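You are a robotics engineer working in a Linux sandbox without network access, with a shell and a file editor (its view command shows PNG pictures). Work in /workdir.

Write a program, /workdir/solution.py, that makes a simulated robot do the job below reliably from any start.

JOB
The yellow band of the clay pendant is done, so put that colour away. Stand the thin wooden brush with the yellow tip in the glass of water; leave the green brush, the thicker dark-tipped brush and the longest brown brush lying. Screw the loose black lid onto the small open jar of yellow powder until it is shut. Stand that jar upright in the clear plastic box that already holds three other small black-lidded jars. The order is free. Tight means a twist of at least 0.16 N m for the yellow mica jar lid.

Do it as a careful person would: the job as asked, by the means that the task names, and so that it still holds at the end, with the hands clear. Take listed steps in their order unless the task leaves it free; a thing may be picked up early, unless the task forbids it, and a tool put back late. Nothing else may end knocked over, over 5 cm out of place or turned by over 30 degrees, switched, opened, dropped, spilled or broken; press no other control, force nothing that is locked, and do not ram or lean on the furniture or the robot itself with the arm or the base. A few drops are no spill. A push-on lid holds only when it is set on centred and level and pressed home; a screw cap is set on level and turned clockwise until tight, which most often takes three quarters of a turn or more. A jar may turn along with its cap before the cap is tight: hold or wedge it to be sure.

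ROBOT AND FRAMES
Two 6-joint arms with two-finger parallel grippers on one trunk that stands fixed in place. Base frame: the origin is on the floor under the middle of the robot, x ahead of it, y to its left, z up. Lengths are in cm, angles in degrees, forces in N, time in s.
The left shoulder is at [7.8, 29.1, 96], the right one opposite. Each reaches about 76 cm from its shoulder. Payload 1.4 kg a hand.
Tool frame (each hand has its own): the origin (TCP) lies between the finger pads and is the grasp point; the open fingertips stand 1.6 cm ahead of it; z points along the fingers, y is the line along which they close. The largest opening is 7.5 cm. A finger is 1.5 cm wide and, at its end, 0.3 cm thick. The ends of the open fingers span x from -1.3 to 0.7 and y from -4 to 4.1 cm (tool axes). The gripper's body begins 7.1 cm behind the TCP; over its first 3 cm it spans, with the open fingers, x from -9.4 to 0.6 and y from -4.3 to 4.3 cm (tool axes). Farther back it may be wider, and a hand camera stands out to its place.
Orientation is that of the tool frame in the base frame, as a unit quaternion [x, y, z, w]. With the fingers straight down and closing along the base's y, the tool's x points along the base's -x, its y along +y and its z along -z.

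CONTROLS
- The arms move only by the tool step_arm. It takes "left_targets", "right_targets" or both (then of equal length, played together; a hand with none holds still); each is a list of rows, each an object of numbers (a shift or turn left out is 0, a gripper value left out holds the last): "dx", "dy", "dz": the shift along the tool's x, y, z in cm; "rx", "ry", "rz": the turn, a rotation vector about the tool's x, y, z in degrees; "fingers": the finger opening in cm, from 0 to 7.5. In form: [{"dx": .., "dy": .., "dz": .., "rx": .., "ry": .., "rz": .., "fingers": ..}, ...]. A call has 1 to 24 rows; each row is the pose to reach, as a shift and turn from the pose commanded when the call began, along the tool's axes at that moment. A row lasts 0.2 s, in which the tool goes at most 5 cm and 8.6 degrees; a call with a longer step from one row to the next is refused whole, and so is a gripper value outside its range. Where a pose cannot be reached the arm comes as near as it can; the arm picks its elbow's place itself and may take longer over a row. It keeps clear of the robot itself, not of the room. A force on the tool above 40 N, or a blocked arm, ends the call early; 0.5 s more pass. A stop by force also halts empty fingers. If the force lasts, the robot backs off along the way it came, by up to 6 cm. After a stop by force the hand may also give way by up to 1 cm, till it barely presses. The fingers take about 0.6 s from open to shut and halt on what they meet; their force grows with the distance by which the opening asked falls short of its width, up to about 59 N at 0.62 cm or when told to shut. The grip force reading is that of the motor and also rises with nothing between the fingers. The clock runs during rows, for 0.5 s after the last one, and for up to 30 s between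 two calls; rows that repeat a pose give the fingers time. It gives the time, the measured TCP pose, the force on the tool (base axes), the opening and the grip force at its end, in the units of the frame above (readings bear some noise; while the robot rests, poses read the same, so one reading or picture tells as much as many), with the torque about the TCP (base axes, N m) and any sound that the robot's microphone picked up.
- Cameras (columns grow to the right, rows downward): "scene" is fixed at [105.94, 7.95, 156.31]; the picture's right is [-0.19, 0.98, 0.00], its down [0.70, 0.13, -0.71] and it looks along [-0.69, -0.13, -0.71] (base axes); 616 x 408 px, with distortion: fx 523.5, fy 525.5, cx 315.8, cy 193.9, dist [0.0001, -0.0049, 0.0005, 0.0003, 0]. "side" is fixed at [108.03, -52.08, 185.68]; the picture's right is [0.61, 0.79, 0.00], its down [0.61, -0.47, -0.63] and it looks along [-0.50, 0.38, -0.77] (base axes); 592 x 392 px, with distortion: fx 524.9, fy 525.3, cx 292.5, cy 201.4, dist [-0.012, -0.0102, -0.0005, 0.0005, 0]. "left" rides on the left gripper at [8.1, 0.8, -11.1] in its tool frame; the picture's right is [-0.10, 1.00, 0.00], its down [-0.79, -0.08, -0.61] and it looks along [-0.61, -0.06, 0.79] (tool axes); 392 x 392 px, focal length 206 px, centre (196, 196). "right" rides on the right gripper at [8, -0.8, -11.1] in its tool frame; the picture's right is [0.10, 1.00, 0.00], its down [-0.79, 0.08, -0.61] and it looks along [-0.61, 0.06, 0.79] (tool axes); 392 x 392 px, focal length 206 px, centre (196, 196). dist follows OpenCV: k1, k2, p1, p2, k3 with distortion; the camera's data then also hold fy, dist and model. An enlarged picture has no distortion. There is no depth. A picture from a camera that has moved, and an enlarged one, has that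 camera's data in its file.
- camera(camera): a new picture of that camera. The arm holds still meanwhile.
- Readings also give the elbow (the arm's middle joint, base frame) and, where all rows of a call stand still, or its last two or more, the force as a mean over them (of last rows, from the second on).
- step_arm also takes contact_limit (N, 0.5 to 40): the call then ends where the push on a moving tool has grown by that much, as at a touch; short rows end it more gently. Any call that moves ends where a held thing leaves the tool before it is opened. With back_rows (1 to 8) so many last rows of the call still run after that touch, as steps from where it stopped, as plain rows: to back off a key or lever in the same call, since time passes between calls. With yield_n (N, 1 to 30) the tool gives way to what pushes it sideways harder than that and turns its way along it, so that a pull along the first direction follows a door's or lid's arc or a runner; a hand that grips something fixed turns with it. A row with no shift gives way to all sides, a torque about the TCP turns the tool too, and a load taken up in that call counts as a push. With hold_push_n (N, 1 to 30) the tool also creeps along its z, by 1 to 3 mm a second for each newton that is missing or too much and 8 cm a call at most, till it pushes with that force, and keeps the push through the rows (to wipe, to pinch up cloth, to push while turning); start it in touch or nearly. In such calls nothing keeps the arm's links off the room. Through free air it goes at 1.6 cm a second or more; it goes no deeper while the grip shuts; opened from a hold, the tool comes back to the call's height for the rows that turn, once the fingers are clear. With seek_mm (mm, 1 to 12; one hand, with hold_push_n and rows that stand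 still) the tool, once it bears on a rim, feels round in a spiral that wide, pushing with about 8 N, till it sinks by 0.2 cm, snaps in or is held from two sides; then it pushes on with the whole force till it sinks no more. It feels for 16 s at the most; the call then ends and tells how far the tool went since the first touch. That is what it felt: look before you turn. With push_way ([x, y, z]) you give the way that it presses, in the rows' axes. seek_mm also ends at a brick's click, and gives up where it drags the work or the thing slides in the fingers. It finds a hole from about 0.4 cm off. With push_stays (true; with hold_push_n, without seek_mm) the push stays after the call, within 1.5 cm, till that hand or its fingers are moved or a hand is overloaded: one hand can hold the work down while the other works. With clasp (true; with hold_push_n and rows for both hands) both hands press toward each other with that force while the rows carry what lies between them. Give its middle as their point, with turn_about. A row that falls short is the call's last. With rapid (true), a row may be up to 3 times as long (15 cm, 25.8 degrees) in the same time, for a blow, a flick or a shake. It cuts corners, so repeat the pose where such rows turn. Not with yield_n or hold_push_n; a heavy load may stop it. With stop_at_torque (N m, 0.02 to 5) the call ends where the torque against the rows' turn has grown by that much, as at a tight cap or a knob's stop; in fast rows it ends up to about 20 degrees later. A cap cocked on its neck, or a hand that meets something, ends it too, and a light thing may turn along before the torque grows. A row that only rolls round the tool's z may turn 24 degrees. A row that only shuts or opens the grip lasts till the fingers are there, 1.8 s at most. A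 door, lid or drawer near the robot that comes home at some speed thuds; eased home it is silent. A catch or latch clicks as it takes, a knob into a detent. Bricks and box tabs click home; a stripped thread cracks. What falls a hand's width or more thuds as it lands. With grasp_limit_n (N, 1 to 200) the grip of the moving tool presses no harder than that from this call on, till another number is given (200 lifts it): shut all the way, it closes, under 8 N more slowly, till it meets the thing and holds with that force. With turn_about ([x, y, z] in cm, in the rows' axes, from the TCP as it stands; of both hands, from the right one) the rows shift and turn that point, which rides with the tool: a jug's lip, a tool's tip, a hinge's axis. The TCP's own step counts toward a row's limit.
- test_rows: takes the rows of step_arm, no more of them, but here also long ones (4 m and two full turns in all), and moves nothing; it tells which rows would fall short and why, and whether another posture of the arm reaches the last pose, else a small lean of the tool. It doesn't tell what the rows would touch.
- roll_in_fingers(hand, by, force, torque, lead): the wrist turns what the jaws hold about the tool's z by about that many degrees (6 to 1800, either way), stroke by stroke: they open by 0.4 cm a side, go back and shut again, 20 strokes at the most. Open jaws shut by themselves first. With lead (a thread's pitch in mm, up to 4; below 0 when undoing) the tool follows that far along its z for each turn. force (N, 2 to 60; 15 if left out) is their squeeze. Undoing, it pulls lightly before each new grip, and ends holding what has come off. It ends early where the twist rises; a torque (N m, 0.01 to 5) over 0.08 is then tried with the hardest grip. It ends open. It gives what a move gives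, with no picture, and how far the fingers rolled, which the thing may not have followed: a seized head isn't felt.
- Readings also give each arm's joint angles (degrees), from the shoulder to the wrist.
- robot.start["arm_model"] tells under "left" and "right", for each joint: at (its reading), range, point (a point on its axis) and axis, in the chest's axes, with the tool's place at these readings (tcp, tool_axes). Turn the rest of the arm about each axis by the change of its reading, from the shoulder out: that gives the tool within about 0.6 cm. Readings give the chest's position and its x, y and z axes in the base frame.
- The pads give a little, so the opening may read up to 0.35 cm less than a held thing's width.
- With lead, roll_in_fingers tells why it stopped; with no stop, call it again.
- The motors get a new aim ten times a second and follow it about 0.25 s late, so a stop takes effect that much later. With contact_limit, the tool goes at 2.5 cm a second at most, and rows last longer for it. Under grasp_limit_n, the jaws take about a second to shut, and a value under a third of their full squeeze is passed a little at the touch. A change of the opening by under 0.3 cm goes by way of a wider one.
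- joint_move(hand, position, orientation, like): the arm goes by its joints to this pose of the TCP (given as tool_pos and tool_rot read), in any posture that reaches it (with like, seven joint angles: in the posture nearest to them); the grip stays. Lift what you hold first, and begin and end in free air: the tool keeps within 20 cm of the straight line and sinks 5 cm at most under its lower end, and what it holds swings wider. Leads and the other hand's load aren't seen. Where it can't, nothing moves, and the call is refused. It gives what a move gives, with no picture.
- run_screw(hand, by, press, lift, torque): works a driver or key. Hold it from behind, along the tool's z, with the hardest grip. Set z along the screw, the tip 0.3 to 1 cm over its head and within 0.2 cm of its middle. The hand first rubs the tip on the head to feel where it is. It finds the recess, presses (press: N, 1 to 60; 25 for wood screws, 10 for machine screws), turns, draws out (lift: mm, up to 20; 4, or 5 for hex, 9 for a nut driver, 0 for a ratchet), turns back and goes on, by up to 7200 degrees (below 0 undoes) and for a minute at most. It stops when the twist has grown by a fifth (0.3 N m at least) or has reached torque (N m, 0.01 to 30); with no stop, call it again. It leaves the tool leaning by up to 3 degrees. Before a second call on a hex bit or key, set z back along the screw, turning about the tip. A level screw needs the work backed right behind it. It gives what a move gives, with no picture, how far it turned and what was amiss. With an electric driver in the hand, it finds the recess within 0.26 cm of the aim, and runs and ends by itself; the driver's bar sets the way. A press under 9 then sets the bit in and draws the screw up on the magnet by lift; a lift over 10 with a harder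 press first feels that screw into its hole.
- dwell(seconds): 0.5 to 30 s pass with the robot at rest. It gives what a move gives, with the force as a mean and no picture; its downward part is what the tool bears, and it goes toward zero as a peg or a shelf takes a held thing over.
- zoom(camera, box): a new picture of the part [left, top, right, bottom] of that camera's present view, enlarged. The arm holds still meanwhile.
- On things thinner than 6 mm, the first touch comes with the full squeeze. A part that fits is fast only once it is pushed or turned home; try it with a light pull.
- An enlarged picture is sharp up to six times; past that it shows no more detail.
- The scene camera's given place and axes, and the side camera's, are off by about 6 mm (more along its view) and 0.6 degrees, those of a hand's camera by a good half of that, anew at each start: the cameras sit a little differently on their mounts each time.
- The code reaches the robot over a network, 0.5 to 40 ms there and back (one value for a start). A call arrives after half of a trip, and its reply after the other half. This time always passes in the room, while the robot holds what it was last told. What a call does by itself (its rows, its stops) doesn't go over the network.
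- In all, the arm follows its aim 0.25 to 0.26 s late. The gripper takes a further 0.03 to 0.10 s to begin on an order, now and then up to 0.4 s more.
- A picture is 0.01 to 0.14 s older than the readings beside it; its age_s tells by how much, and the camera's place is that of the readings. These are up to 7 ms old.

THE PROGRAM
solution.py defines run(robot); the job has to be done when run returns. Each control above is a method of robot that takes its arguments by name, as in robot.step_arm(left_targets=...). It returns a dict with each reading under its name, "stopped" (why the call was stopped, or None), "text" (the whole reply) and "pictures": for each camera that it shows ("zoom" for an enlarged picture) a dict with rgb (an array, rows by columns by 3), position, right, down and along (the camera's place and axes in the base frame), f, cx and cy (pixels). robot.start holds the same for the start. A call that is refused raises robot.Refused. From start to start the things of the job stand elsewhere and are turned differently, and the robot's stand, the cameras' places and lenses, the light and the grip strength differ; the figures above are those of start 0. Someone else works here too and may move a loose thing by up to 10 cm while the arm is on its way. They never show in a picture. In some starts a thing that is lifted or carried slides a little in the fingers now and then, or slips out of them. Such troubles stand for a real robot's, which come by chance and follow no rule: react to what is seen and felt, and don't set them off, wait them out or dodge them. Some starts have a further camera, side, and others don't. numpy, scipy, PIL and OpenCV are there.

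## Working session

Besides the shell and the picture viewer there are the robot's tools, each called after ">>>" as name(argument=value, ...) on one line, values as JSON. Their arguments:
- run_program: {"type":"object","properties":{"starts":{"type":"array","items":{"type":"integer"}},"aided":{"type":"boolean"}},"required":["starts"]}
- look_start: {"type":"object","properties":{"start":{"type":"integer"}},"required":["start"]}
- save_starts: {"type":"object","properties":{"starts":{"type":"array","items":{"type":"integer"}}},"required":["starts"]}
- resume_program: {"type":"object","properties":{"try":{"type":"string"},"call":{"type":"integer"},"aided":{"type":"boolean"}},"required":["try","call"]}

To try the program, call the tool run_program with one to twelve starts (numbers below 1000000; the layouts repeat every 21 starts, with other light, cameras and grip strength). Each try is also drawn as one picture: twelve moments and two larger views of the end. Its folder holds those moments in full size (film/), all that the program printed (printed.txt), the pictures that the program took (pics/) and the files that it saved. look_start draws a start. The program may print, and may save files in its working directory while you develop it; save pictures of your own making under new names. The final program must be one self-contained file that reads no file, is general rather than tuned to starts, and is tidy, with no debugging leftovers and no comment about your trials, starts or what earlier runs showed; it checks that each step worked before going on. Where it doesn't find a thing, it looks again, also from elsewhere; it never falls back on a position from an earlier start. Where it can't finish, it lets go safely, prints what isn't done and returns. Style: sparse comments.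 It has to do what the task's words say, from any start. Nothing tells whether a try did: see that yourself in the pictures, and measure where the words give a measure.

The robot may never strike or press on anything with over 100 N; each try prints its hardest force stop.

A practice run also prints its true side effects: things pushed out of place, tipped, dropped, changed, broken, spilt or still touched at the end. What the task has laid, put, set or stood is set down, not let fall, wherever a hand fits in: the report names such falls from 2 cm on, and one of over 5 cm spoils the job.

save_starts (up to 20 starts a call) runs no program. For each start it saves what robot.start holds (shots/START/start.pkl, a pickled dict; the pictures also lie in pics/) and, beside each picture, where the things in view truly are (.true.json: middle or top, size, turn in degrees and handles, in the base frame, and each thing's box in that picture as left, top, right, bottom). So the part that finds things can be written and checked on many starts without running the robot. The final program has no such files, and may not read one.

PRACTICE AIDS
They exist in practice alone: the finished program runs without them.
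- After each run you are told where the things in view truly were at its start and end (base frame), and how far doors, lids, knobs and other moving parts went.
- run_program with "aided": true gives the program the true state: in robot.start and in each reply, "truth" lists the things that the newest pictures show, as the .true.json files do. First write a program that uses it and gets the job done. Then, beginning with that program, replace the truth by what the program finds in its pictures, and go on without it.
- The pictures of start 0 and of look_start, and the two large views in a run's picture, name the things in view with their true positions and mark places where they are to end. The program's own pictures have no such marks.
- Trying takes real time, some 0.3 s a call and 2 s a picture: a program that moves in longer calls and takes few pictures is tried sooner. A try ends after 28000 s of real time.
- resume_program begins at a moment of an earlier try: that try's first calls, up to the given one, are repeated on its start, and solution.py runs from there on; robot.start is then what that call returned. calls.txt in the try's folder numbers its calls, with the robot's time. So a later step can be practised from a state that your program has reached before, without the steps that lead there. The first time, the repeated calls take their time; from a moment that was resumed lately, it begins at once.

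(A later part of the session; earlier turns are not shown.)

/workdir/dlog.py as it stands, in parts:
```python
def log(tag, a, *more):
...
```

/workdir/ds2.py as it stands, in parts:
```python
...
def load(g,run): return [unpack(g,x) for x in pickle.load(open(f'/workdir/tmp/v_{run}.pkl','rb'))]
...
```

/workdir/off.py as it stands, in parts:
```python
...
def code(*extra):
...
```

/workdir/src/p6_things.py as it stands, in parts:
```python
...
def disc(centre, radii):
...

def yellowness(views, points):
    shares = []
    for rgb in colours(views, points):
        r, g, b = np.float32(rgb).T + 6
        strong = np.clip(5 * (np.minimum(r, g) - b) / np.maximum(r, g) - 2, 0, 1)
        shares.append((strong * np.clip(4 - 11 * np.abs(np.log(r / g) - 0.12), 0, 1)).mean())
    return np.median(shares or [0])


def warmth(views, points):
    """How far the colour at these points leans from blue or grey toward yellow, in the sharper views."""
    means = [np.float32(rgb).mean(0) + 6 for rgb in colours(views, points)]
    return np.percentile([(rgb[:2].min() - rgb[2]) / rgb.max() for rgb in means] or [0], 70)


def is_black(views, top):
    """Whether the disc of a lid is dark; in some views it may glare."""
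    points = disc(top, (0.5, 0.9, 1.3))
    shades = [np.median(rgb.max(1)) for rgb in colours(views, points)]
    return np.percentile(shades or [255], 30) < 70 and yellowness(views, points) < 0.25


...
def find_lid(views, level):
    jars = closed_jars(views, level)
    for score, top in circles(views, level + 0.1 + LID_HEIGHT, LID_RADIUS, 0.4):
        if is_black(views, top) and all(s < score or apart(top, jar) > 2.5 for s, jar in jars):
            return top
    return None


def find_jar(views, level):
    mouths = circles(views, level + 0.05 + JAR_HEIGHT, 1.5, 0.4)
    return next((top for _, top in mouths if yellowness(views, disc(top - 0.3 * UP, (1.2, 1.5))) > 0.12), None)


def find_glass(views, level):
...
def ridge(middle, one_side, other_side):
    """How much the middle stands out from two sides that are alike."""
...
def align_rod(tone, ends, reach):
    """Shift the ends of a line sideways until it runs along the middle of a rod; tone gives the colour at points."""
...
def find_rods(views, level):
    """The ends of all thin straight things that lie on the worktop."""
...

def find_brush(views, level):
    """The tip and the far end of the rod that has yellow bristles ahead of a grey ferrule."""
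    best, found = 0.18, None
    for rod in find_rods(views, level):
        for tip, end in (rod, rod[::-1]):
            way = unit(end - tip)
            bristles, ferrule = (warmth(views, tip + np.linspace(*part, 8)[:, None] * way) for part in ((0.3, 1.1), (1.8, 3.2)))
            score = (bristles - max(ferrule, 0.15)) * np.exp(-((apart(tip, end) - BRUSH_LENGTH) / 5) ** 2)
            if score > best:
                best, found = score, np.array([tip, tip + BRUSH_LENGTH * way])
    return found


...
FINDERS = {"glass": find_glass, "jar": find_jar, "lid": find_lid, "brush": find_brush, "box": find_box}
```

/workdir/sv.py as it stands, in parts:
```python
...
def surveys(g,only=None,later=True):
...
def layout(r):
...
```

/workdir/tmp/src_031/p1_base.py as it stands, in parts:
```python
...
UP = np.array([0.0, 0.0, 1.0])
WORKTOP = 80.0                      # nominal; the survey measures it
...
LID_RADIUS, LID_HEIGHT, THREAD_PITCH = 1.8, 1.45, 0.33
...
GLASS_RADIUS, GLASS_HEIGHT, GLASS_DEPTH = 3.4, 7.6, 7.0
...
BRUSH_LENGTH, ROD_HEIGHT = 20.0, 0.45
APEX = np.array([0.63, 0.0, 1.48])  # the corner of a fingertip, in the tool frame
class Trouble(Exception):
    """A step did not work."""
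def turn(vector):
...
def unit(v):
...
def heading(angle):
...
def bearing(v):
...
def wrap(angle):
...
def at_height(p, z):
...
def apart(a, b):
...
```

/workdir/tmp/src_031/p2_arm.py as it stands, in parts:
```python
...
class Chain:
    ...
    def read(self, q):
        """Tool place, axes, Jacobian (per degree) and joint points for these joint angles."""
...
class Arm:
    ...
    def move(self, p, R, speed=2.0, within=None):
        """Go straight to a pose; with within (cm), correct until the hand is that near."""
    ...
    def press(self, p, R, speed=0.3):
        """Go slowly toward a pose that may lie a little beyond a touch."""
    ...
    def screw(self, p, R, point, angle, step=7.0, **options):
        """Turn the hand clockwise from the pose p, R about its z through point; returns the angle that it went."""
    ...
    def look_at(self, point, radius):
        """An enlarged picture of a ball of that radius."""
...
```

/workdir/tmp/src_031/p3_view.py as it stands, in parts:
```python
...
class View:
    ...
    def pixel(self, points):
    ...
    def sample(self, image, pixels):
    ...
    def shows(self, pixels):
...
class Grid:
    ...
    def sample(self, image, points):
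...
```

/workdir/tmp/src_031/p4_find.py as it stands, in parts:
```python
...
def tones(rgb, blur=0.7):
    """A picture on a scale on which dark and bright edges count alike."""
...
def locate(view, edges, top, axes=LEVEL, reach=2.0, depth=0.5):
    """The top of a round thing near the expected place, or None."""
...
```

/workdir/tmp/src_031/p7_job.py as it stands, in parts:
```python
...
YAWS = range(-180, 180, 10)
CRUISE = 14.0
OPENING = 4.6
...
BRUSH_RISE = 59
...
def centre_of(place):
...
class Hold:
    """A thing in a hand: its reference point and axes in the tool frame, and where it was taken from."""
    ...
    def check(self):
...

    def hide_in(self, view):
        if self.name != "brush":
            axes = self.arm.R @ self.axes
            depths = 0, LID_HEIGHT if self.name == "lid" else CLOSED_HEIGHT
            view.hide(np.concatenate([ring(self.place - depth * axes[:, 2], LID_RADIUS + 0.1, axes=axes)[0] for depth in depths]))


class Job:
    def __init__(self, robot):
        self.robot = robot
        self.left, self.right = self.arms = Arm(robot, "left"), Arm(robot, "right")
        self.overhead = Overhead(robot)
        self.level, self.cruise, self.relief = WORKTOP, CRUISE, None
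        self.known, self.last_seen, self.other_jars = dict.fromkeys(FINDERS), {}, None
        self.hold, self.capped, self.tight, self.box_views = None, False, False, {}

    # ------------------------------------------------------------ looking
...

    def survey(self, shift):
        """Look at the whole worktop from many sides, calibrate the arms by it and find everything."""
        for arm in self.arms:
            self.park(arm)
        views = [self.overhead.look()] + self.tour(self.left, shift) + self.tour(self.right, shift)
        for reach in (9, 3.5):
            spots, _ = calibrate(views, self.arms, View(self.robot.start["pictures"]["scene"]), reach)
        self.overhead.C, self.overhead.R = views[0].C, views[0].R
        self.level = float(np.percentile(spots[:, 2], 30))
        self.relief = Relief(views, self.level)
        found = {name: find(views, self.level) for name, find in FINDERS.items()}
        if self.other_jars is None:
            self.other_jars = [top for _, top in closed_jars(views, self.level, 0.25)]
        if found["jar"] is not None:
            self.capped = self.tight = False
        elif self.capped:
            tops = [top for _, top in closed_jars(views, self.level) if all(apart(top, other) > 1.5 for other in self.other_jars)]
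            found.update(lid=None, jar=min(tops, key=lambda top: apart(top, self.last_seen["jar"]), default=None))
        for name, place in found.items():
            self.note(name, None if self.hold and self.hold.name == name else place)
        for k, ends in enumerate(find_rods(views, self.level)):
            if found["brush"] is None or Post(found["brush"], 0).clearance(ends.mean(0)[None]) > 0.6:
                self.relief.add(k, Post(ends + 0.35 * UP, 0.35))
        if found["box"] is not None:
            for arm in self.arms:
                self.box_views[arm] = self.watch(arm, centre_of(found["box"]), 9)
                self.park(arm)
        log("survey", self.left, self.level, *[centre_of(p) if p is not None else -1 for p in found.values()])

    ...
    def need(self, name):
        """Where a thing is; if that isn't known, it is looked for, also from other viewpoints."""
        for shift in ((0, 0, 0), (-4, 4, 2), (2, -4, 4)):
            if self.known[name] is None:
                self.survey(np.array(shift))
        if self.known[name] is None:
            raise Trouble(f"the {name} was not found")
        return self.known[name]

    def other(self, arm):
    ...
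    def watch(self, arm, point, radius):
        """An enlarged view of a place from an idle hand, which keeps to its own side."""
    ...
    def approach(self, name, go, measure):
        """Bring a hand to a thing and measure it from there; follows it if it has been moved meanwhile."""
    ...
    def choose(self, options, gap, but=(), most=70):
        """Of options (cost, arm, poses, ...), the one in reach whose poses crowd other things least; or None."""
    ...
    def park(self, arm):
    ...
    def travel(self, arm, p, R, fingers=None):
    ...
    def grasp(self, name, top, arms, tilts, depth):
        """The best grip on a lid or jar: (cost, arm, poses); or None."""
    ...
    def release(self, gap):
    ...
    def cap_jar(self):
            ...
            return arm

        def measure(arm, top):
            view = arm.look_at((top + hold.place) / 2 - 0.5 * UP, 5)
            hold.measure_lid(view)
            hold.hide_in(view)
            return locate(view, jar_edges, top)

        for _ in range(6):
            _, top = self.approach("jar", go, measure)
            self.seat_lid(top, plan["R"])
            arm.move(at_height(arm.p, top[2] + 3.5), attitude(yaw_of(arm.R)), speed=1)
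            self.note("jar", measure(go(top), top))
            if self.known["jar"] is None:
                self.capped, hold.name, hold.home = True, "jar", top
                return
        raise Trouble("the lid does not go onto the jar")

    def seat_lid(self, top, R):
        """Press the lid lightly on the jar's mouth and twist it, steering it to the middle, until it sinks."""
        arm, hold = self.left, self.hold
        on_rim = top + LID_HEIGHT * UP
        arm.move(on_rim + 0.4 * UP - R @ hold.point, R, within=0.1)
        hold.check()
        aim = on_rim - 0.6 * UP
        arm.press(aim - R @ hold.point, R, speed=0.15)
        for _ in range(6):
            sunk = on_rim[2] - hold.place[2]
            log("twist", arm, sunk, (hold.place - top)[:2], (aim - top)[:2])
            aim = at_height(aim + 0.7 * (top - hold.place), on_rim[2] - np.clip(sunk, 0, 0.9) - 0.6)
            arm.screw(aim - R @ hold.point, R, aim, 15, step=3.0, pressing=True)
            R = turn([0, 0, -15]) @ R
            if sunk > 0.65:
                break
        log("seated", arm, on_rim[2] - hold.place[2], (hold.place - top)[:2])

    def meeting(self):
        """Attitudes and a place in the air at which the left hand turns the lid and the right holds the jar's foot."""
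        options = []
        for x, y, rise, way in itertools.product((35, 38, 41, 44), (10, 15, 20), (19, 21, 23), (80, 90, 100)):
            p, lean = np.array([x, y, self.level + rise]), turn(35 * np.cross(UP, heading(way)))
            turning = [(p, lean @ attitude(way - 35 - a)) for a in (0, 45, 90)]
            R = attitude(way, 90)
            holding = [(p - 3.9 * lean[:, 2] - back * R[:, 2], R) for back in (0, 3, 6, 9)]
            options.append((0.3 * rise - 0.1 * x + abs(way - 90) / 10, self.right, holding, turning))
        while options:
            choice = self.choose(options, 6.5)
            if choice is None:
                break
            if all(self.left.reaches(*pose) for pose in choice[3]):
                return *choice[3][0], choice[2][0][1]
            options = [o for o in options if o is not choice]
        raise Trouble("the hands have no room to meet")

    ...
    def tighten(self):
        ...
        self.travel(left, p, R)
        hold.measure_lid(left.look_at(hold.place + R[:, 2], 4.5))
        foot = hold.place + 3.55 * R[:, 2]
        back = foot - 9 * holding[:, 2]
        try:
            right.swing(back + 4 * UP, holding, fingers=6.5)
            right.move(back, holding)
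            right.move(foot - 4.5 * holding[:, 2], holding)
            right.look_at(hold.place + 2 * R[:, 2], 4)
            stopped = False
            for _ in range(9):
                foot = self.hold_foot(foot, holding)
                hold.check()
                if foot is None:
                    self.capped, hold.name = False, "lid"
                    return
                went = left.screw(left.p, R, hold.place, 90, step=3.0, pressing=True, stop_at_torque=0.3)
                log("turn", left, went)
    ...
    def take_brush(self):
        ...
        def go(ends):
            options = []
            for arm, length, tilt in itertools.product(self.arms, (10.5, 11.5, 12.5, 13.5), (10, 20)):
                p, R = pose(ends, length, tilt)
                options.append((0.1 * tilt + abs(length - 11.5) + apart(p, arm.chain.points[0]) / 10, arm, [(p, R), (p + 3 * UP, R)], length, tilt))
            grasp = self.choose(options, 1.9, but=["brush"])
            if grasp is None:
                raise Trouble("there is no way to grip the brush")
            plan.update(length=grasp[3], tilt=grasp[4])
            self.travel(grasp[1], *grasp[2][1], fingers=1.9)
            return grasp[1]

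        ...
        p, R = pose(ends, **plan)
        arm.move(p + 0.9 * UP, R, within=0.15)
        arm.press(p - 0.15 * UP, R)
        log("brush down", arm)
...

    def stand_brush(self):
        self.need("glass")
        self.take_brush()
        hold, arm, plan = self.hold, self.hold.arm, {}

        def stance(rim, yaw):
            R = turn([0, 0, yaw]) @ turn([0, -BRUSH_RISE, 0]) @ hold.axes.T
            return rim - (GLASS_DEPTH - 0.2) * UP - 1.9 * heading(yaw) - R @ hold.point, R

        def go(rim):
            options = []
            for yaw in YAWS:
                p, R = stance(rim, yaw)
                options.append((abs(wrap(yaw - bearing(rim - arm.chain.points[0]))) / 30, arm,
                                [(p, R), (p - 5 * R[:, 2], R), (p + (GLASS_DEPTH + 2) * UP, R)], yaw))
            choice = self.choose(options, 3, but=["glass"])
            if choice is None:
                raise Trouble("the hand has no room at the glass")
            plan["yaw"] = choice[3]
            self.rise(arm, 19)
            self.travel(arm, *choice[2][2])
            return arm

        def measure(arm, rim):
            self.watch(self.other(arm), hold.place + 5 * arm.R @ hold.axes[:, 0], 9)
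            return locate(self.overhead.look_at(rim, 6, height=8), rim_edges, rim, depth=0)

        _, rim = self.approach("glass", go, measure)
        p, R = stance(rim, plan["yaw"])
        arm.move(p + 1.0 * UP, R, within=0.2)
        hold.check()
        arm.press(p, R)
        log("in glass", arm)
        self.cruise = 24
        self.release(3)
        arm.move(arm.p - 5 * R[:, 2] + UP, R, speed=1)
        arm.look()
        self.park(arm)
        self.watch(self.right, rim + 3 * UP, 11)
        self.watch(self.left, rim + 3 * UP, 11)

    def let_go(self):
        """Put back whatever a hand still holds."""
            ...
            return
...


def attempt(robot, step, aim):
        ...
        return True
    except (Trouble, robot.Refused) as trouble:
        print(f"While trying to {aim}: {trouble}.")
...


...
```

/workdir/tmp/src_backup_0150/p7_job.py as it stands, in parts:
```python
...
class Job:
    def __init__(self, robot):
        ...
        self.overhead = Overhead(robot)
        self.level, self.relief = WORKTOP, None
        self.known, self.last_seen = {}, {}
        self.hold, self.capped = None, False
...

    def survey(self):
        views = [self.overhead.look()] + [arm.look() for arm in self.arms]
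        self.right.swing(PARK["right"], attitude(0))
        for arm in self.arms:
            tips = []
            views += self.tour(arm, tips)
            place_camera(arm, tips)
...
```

View /workdir/tmp/m.png

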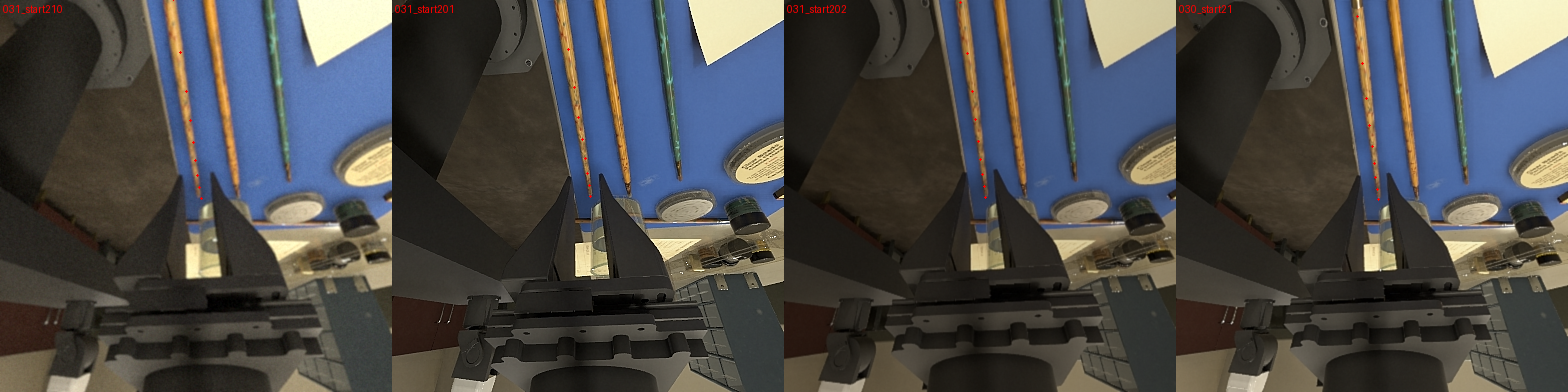

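```bash
cd /workdir && python3 - <<'E'
p='src/p6_things.py';s=open(p).read()
def cut(s,a,b,new):
    i=s.index(a);j=s.index(b,i) if b else len(s);return s[:i]+new+s[j:]
s=cut(s,"def yellowness","def warmth","")
s=s.replace("def warmth","def yellowness").replace("and yellowness(views, points) < 0.25","and yellowness(views, points) < 0.4")
s=s.replace("LID_RADIUS, 0.4):\n        if is_black","LID_RADIUS, 0.43):\n        if is_black")
s=s.replace("yellowness(views, disc(top - 0.3 * UP, (1.2, 1.5))) > 0.12","yellowness(views, disc(top - 0.6 * UP, (0.5, 1.0))) > 0.4")
s=cut(s,"def find_brush","FINDERS",'''def yellow_tip(views, tip, way):
    """How clearly a rod begins with yellow bristles ahead of a grey ferrule."""
    bristles, ferrule = (yellowness(views, tip + np.linspace(*part, 8)[:, None] * way) for part in ((0.3, 1.1), (1.8, 3.2)))
    return bristles - max(ferrule, 0.15)


def find_brush(views, level):
    """The tip and the far end of the brush with the yellow tip."""
    best, found = 0.18, None
    for rod in find_rods(views, level):
        for tip, end in (rod, rod[::-1]):
            way = unit(end - tip)
            score = yellow_tip(views, tip, way) * np.exp(-((apart(tip, end) - BRUSH_LENGTH) / 5) ** 2)
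            if score > best:
                best, found = score, np.array([tip, tip + BRUSH_LENGTH * way])
    return found


def locate_brush(view, ends):
    """The brush, lined up with what a close view shows of it; or None."""
    image, line = tones(view.rgb), np.linspace(*ends, 81)
    shown = np.flatnonzero(view.shows(view.pixel(line)))
    if len(shown) < 24:
        return None
    part, score = align_rod(lambda points: view.sample(image, view.pixel(points)), line[shown[[0, -1]]], 0.9)
    way = unit(part[1] - part[0])
    tip = part[0] - apart(ends[0], line[shown[0]]) * way
    log("brush seen", view.arm, score, yellow_tip([view], tip, way))
    return np.array([tip, tip + BRUSH_LENGTH * way]) if score > 0.2 and yellow_tip([view], tip, way) > 0.12 else None


def rod_scores(views, firsts, lasts):
    """For lines in space, how well the views show a rod along each."""
    points, total, count = np.linspace(firsts, lasts, 20, axis=1), 0, 0
    for view in views:
        across, image = unit(np.cross(points - view.C, (lasts - firsts)[:, None])), tones(view.rgb)
        middle, *sides = (view.pixel(points + k * across) for k in (0, -0.65, 0.65))
        standing, shown = ridge(*(view.sample(image, pixels) for pixels in (middle, *sides))), view.shows(middle)
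        total, count = total + (np.minimum(standing, 0.4) * shown).sum(1), count + shown.sum(1)
    return total / np.maximum(count, 6 * len(views) + 10)


def holds_brush(views, rim):
    """Whether a brush leans out of the glass."""
    around, aside, rise = (a.ravel() for a in np.meshgrid(np.arange(0, 360, 3), np.arange(-20, 21, 4), np.radians(np.arange(49, 66, 2.5))))
    ways = heading(around + aside) * np.cos(rise)[:, None] + UP * np.sin(rise)[:, None]
    firsts = rim + (GLASS_RADIUS - 0.6) * heading(around)
    scores = rod_scores(views, firsts + ways, firsts + 10 * ways)
    log("leaning", views[1].arm, scores.max(), around[scores.argmax()], aside[scores.argmax()], np.degrees(rise[scores.argmax()]))
    return scores.max() > 0.13


''')
open(p,'w').write(s)

p='src/p7_job.py';s=open(p).read()
s=s.replace("CRUISE = 14.0","TOUR_SHIFTS = np.array([(0, 0, 0), (-4, 4, 2), (2, -4, 4)])\nCRUISE, HIGH_CRUISE = 14.0, 25.0")
s=s.replace('''    def hide_in(self, view):''','''    def measure_brush(self, view):
        """Update the brush from the other hand's view if it has swung in the fingers; returns whether it has."""
        arm, way = self.arm, self.axes[:, 0]
        pivot = self.point + (APEX - self.point) @ way * way
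        angles, shifts = (a.ravel() for a in np.meshgrid(np.arange(-50, 50, 1.5), np.arange(-2, 2, 0.15)))
        swings = turn(angles[:, None] * [0, 1, 0])
        ways, pivots = swings @ way, pivot + shifts[:, None] * (swings @ self.axes[:, 2])
        scores = rod_scores([view], *(arm.p + (pivots - length * ways) @ arm.R.T for length in (1, 8)))
        best = scores.argmax()
        log("swung", arm, scores[best], angles[best], shifts[best], scores[np.abs(angles - angles[best]) > 8].max())
        if scores[best] < 0.15 or abs(angles[best]) < 6:
            return False
        self.point, self.axes = pivot + swings[best] @ (self.point - pivot), swings[best] @ self.axes
        return True

    def hide_in(self, view):''')
s=s.replace("""        self.hold, self.capped, self.tight, self.box_views = None, False, False, {}
""","""        self.hold, self.box_views, self.shifts = None, {}, itertools.cycle(TOUR_SHIFTS)
        self.capped = self.tight = self.brush_stands = False
""")
s=s.replace('''    def survey(self, shift):
        """Look at the whole worktop from many sides, calibrate the arms by it and find everything."""
        for arm in self.arms:
            self.park(arm)
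''','''    def survey(self):
        """Look at the worktop from many sides, other ones each time, calibrate the arms by it and find everything."""
        for arm in self.arms:
            self.park(arm)
        shift = next(self.shifts)
''')
s=s.replace('''        if found["box"] is not None:
            for arm''','''        self.brush_stands = found["glass"] is not None and holds_brush(views, found["glass"]) and found["brush"] is None
        if found["box"] is not None and not self.brush_stands:
            for arm''')
s=s.replace('''        for shift in ((0, 0, 0), (-4, 4, 2), (2, -4, 4)):
            if self.known[name] is None:
                self.survey(np.array(shift))''','''        for _ in TOUR_SHIFTS:
            if self.known[name] is None:
                self.survey()''')
s=s.replace('''        for _ in range(6):
            _, top = self.approach("jar", go, measure)
            self.seat_lid(top, plan["R"])''','''        for count in range(8):
            _, top = self.approach("jar", go, measure)
            self.seat_lid(top + 0.035 * count * heading(137 * count), plan["R"])''')
s=cut(s,'''        """Press the lid lightly''','''    def meeting''','''        """Press the lid lightly on the jar's mouth and twist it a little, so that it sinks into the thread."""
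        arm, hold = self.left, self.hold
        on_rim = top + LID_HEIGHT * UP
        arm.move(on_rim + 0.4 * UP - R @ hold.point, R, within=0.1)
        hold.check()
        arm.press(on_rim - 0.6 * UP - R @ hold.point, R, speed=0.15)
        for _ in range(3):
            sunk = on_rim[2] - hold.place[2]
            log("twist", arm, sunk, (hold.place - top)[:2])
            aim = at_height(top + 0.5 * (top - hold.place), on_rim[2] - np.clip(sunk, 0, 0.9) - 0.6)
            arm.screw(aim - R @ hold.point, R, aim, 15, step=3.0, pressing=True)
            R = turn([0, 0, -15]) @ R
            if sunk > 0.65:
                break
        log("seated", arm, on_rim[2] - hold.place[2], (hold.place - top)[:2])

''')
s=s.replace('''            right.look_at(hold.place + 2 * R[:, 2], 4)
''','')
s=s.replace('''                options.append((0.1 * tilt + abs(length - 11.5) + apart(p, arm.chain.points[0]) / 10, arm, [(p, R), (p + 3 * UP, R)], length, tilt))''',
'''                poses = [(p, R), (p + 3 * UP, R), (p + 5 * UP + 8 * unit(ends[0] - ends[1]), R)]
                options.append((0.1 * tilt + abs(length - 11.5) + apart(p, arm.chain.points[0]) / 10, arm, poses, length, tilt))''')
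s=s.replace("self.travel(grasp[1], *grasp[2][1], fingers=1.9)","self.travel(grasp[1], *grasp[2][2], fingers=1.9)")
s=s.replace('''        arm.move(p + 0.9 * UP, R, within=0.15)
        arm.press(p - 0.15''','''        arm.move(p + 3 * UP, R)
        arm.move(p + 0.9 * UP, R, within=0.15)
        arm.press(p - 0.15''')
s=cut(s,"    def stand_brush","    def let_go",'''    def stand_brush(self):
        self.need("glass")
        if self.brush_stands:
            return
        self.take_brush()
        hold, arm, plan = self.hold, self.hold.arm, {}

        def poses(rim, yaw):
            """With the tip over the glass; with the tip on its bottom; drawn back from there."""
            R = turn([0, 0, yaw]) @ turn([0, -BRUSH_RISE, 0]) @ hold.axes.T
            down = rim - (GLASS_DEPTH - 0.2) * UP - 1.9 * heading(yaw) - R @ hold.point
            return [(rim + 2.2 * UP - R @ hold.point, R), (down, R), (down - 5 * R[:, 2] + UP, R)]

        def go(rim):
            ahead = bearing(rim - arm.chain.points[0])
            choice = self.choose([(abs(wrap(yaw - ahead)) / 30, arm, poses(rim, yaw), yaw) for yaw in YAWS], 3, but=["glass"])
            if choice is None:
                raise Trouble("the hand has no room at the glass")
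            plan["yaw"] = choice[3]
            self.rise(arm, 19)
            self.travel(arm, *choice[2][0])
            return arm

        _, rim = self.approach("glass", go, lambda _, rim: locate(self.overhead.look_at(rim, 6, height=8), rim_edges, rim, depth=0))
        if hold.measure_brush(self.watch(self.other(arm), arm.p, 10)):
            go(rim)
        (over, R), (down, _), back = poses(rim, plan["yaw"])
        arm.move(0.75 * over + 0.25 * down + 0.45 * heading(plan["yaw"]), R)
        arm.move(down + UP + 0.3 * heading(plan["yaw"]), R, speed=1, within=0.2)
        hold.check()
        arm.press(down, R)
        log("in glass", arm)
        self.cruise = HIGH_CRUISE
        self.release(3)
        arm.move(*back, speed=1)
        self.survey()
        if not self.brush_stands:
            raise Trouble("the brush is not seen standing in the glass")

''')
s=s.replace("    except (Trouble, robot.Refused) as trouble:","    except (Trouble, robot.Refused, np.linalg.LinAlgError, cv2.error, ValueError) as trouble:")
open(p,'w').write(s)
E
cat > t29.py <<'E'
import off,sv,ds2,numpy as np,cv2,mont,sys,glob,os,time
g=off.code();globals().update(g);L=[];g['log']=lambda tag,a,*m:L.append(np.round(m,2))
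for f in sorted(glob.glob('/workdir/tmp/v_03*.pkl')):
    r=os.path.basename(f)[2:-4];V=ds2.load(g,r);del L[:]
    views=V[:12];level=V[12].level;t=time.time()
    holds_brush(views,find_glass(views,level));t=time.time()-t
    for v in V:
        if v.by[:3]==['look_at','watch','measure'] and v.held and v.held[0]=='brush':
            _,side,place,R,point,axes=v.held
            class A: pass
            a=A();a.R=R;a.p=place-R@point;h=Hold.__new__(Hold);h.arm=a;h.point=point;h.axes=axes;h.measure_brush(v)
    print(r,*L,'%.1f'%t)
E
python3 t29.py
```

```text
030_start10 [  0.17  60.   -12.    49.  ] 0.8
030_start11 [  0.15  54.   -20.    49.  ] [ 0.39 -5.   -0.5   0.19] 0.7
030_start12 [  0.13 144.    20.    59.  ] [ 0.4   1.   -0.05  0.21] 0.6
030_start13 [ 0.14 51.   -4.   54.  ] [ 0.4   1.   -0.05  0.2 ] 0.7
030_start14 [ 0.16 42.   -4.   49.  ] [ 0.4   1.   -0.2   0.22] 0.7
030_start16 [  0.11 111.    12.    49.  ] [ 0.38 -0.5  -0.05  0.2 ] 0.6
030_start17 [ 0.15 45.   -4.   54.  ] [ 0.39 -0.5  -0.2   0.21] 0.7
030_start21 [  0.12   0.   -16.    54.  ] [ 0.39  1.   -0.35  0.2 ] 0.7
031_start200 [ 0.13 30.   16.   51.5 ] [ 0.38 -0.5  -0.05  0.19] 0.6
031_start201 [ 0.14 45.   12.   51.5 ] [ 0.4   1.   -0.2   0.21] 0.6
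031_start202 [  0.11   9.   -16.    49.  ] [ 0.38 -0.5   0.25  0.34] 0.7
031_start203 [  0.14 138.    -8.    54.  ] [ 0.4  -0.5   0.1   0.21] 0.7
031_start204 [  0.13  42.   -16.    59.  ] [ 0.37 -3.5  -0.2   0.19] 0.6
031_start205 [  0.11 156.    16.    51.5 ] [ 0.4 -0.5 -0.2  0.2] 0.6
031_start206 [  0.13 150.    20.    54.  ] [ 0.39 -0.5   0.1   0.19] 0.7
031_start207 [  0.12 156.   -20.    49.  ] [ 0.39 -0.5  -0.2   0.2 ] 0.7
031_start208 [  0.13  72.   -20.    56.5 ] [ 0.4  -0.5  -0.2   0.21] 0.6
031_start209 [ 0.15 27.   16.   49.  ] [ 0.4 -0.5 -0.2  0.2] 0.6
031_start210 [ 0.11  3.    8.   49.  ] [ 0.39  1.   -0.8   0.2 ] 0.6
031_start211 [  0.12 144.   -20.    56.5 ] [ 0.4  -3.5   0.4   0.21] 0.6
```

```bash
cd /workdir && python3 - <<'E'
p='src/p6_things.py';s=open(p).read()
s=s.replace("return scores.max() > 0.13","return scores.max() > 0.22")
open(p,'w').write(s)
p='src/p7_job.py';s=open(p).read()
def rep(a,b):
    global s
    assert s.count(a)==1,(a,s.count(a));s=s.replace(a,b)
rep("        if scores[best] < 0.15 or abs(angles[best]) < 6:","        if scores[best] < max(scores[np.abs(angles) < 4].max() + 0.05, 0.28):")
rep("""        self.level, self.cruise, self.relief = WORKTOP, CRUISE, None
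""","""        self.level, self.relief = WORKTOP, None
""")
rep("""        self.capped = self.tight = self.brush_stands = False
""","""        self.capped = self.tight = self.brush_released = self.brush_stands = False

    @property
    def cruise(self):
        return HIGH_CRUISE if self.brush_released else CRUISE
""")
rep('''        self.brush_stands = found["glass"] is not None and holds_brush(views, found["glass"]) and found["brush"] is None
        if found["box"] is not None and not self.brush_stands:
''','''        if self.brush_released:
            self.brush_stands = found["glass"] is not None and holds_brush(views, found["glass"])
        elif found["box"] is not None:
''')
rep('''        arm.move(0.75 * over + 0.25 * down + 0.45 * heading(plan["yaw"]), R)
        arm.move(down + UP + 0.3 * heading(plan["yaw"]), R, speed=1, within=0.2)
''','''        arm.move(down + unit(over - down), R, speed=1, within=0.2)
''')
rep("        self.cruise = HIGH_CRUISE\n","        self.brush_released = True\n")
open(p,'w').write(s)
E
python3 t21.py 2>&1 | tail -3; cat > t30.py <<'E'
import off,sv,numpy as np,sys
g=off.code();globals().update(g)
for r,views,level,t in sv.surveys(g,sys.argv[1:]):
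    o=sv.layout(r);out=[]
    for n,p in(('glass',[39.5,3.2,0]),('jar',[46.1,15.5,0]),('lid',[43,9,0]),('brush',[36.2,16.5,0]),('box',[63.9,-15.6,0])):
        f=FINDERS[n](views,level);out.append(-1 if f is None else round(apart(centre_of(f),o+p),1))
    if max(out)>.6 or min(out)<0: print(r,out)
E
python3 t30.py; python3 build.py dev dlog.py
```

```text
    Y=lambda p:'/%.2f,%.2f'%(yellowness(views,disc(p-.3*UP,(1.2,1.5))),warmth(views,disc(p-.6*UP,(.5,1))))
                                                                       ^^^^^^
NameError: name 'warmth' is not defined
031_start210' [0.1, -1, -1, 0.1, 0.6]
031_start210'' [0.2, -1, -1, 0.1, 0.6]
031_start210''' [0.2, -1, -1, 0.2, 0.4]
1727 lines
```

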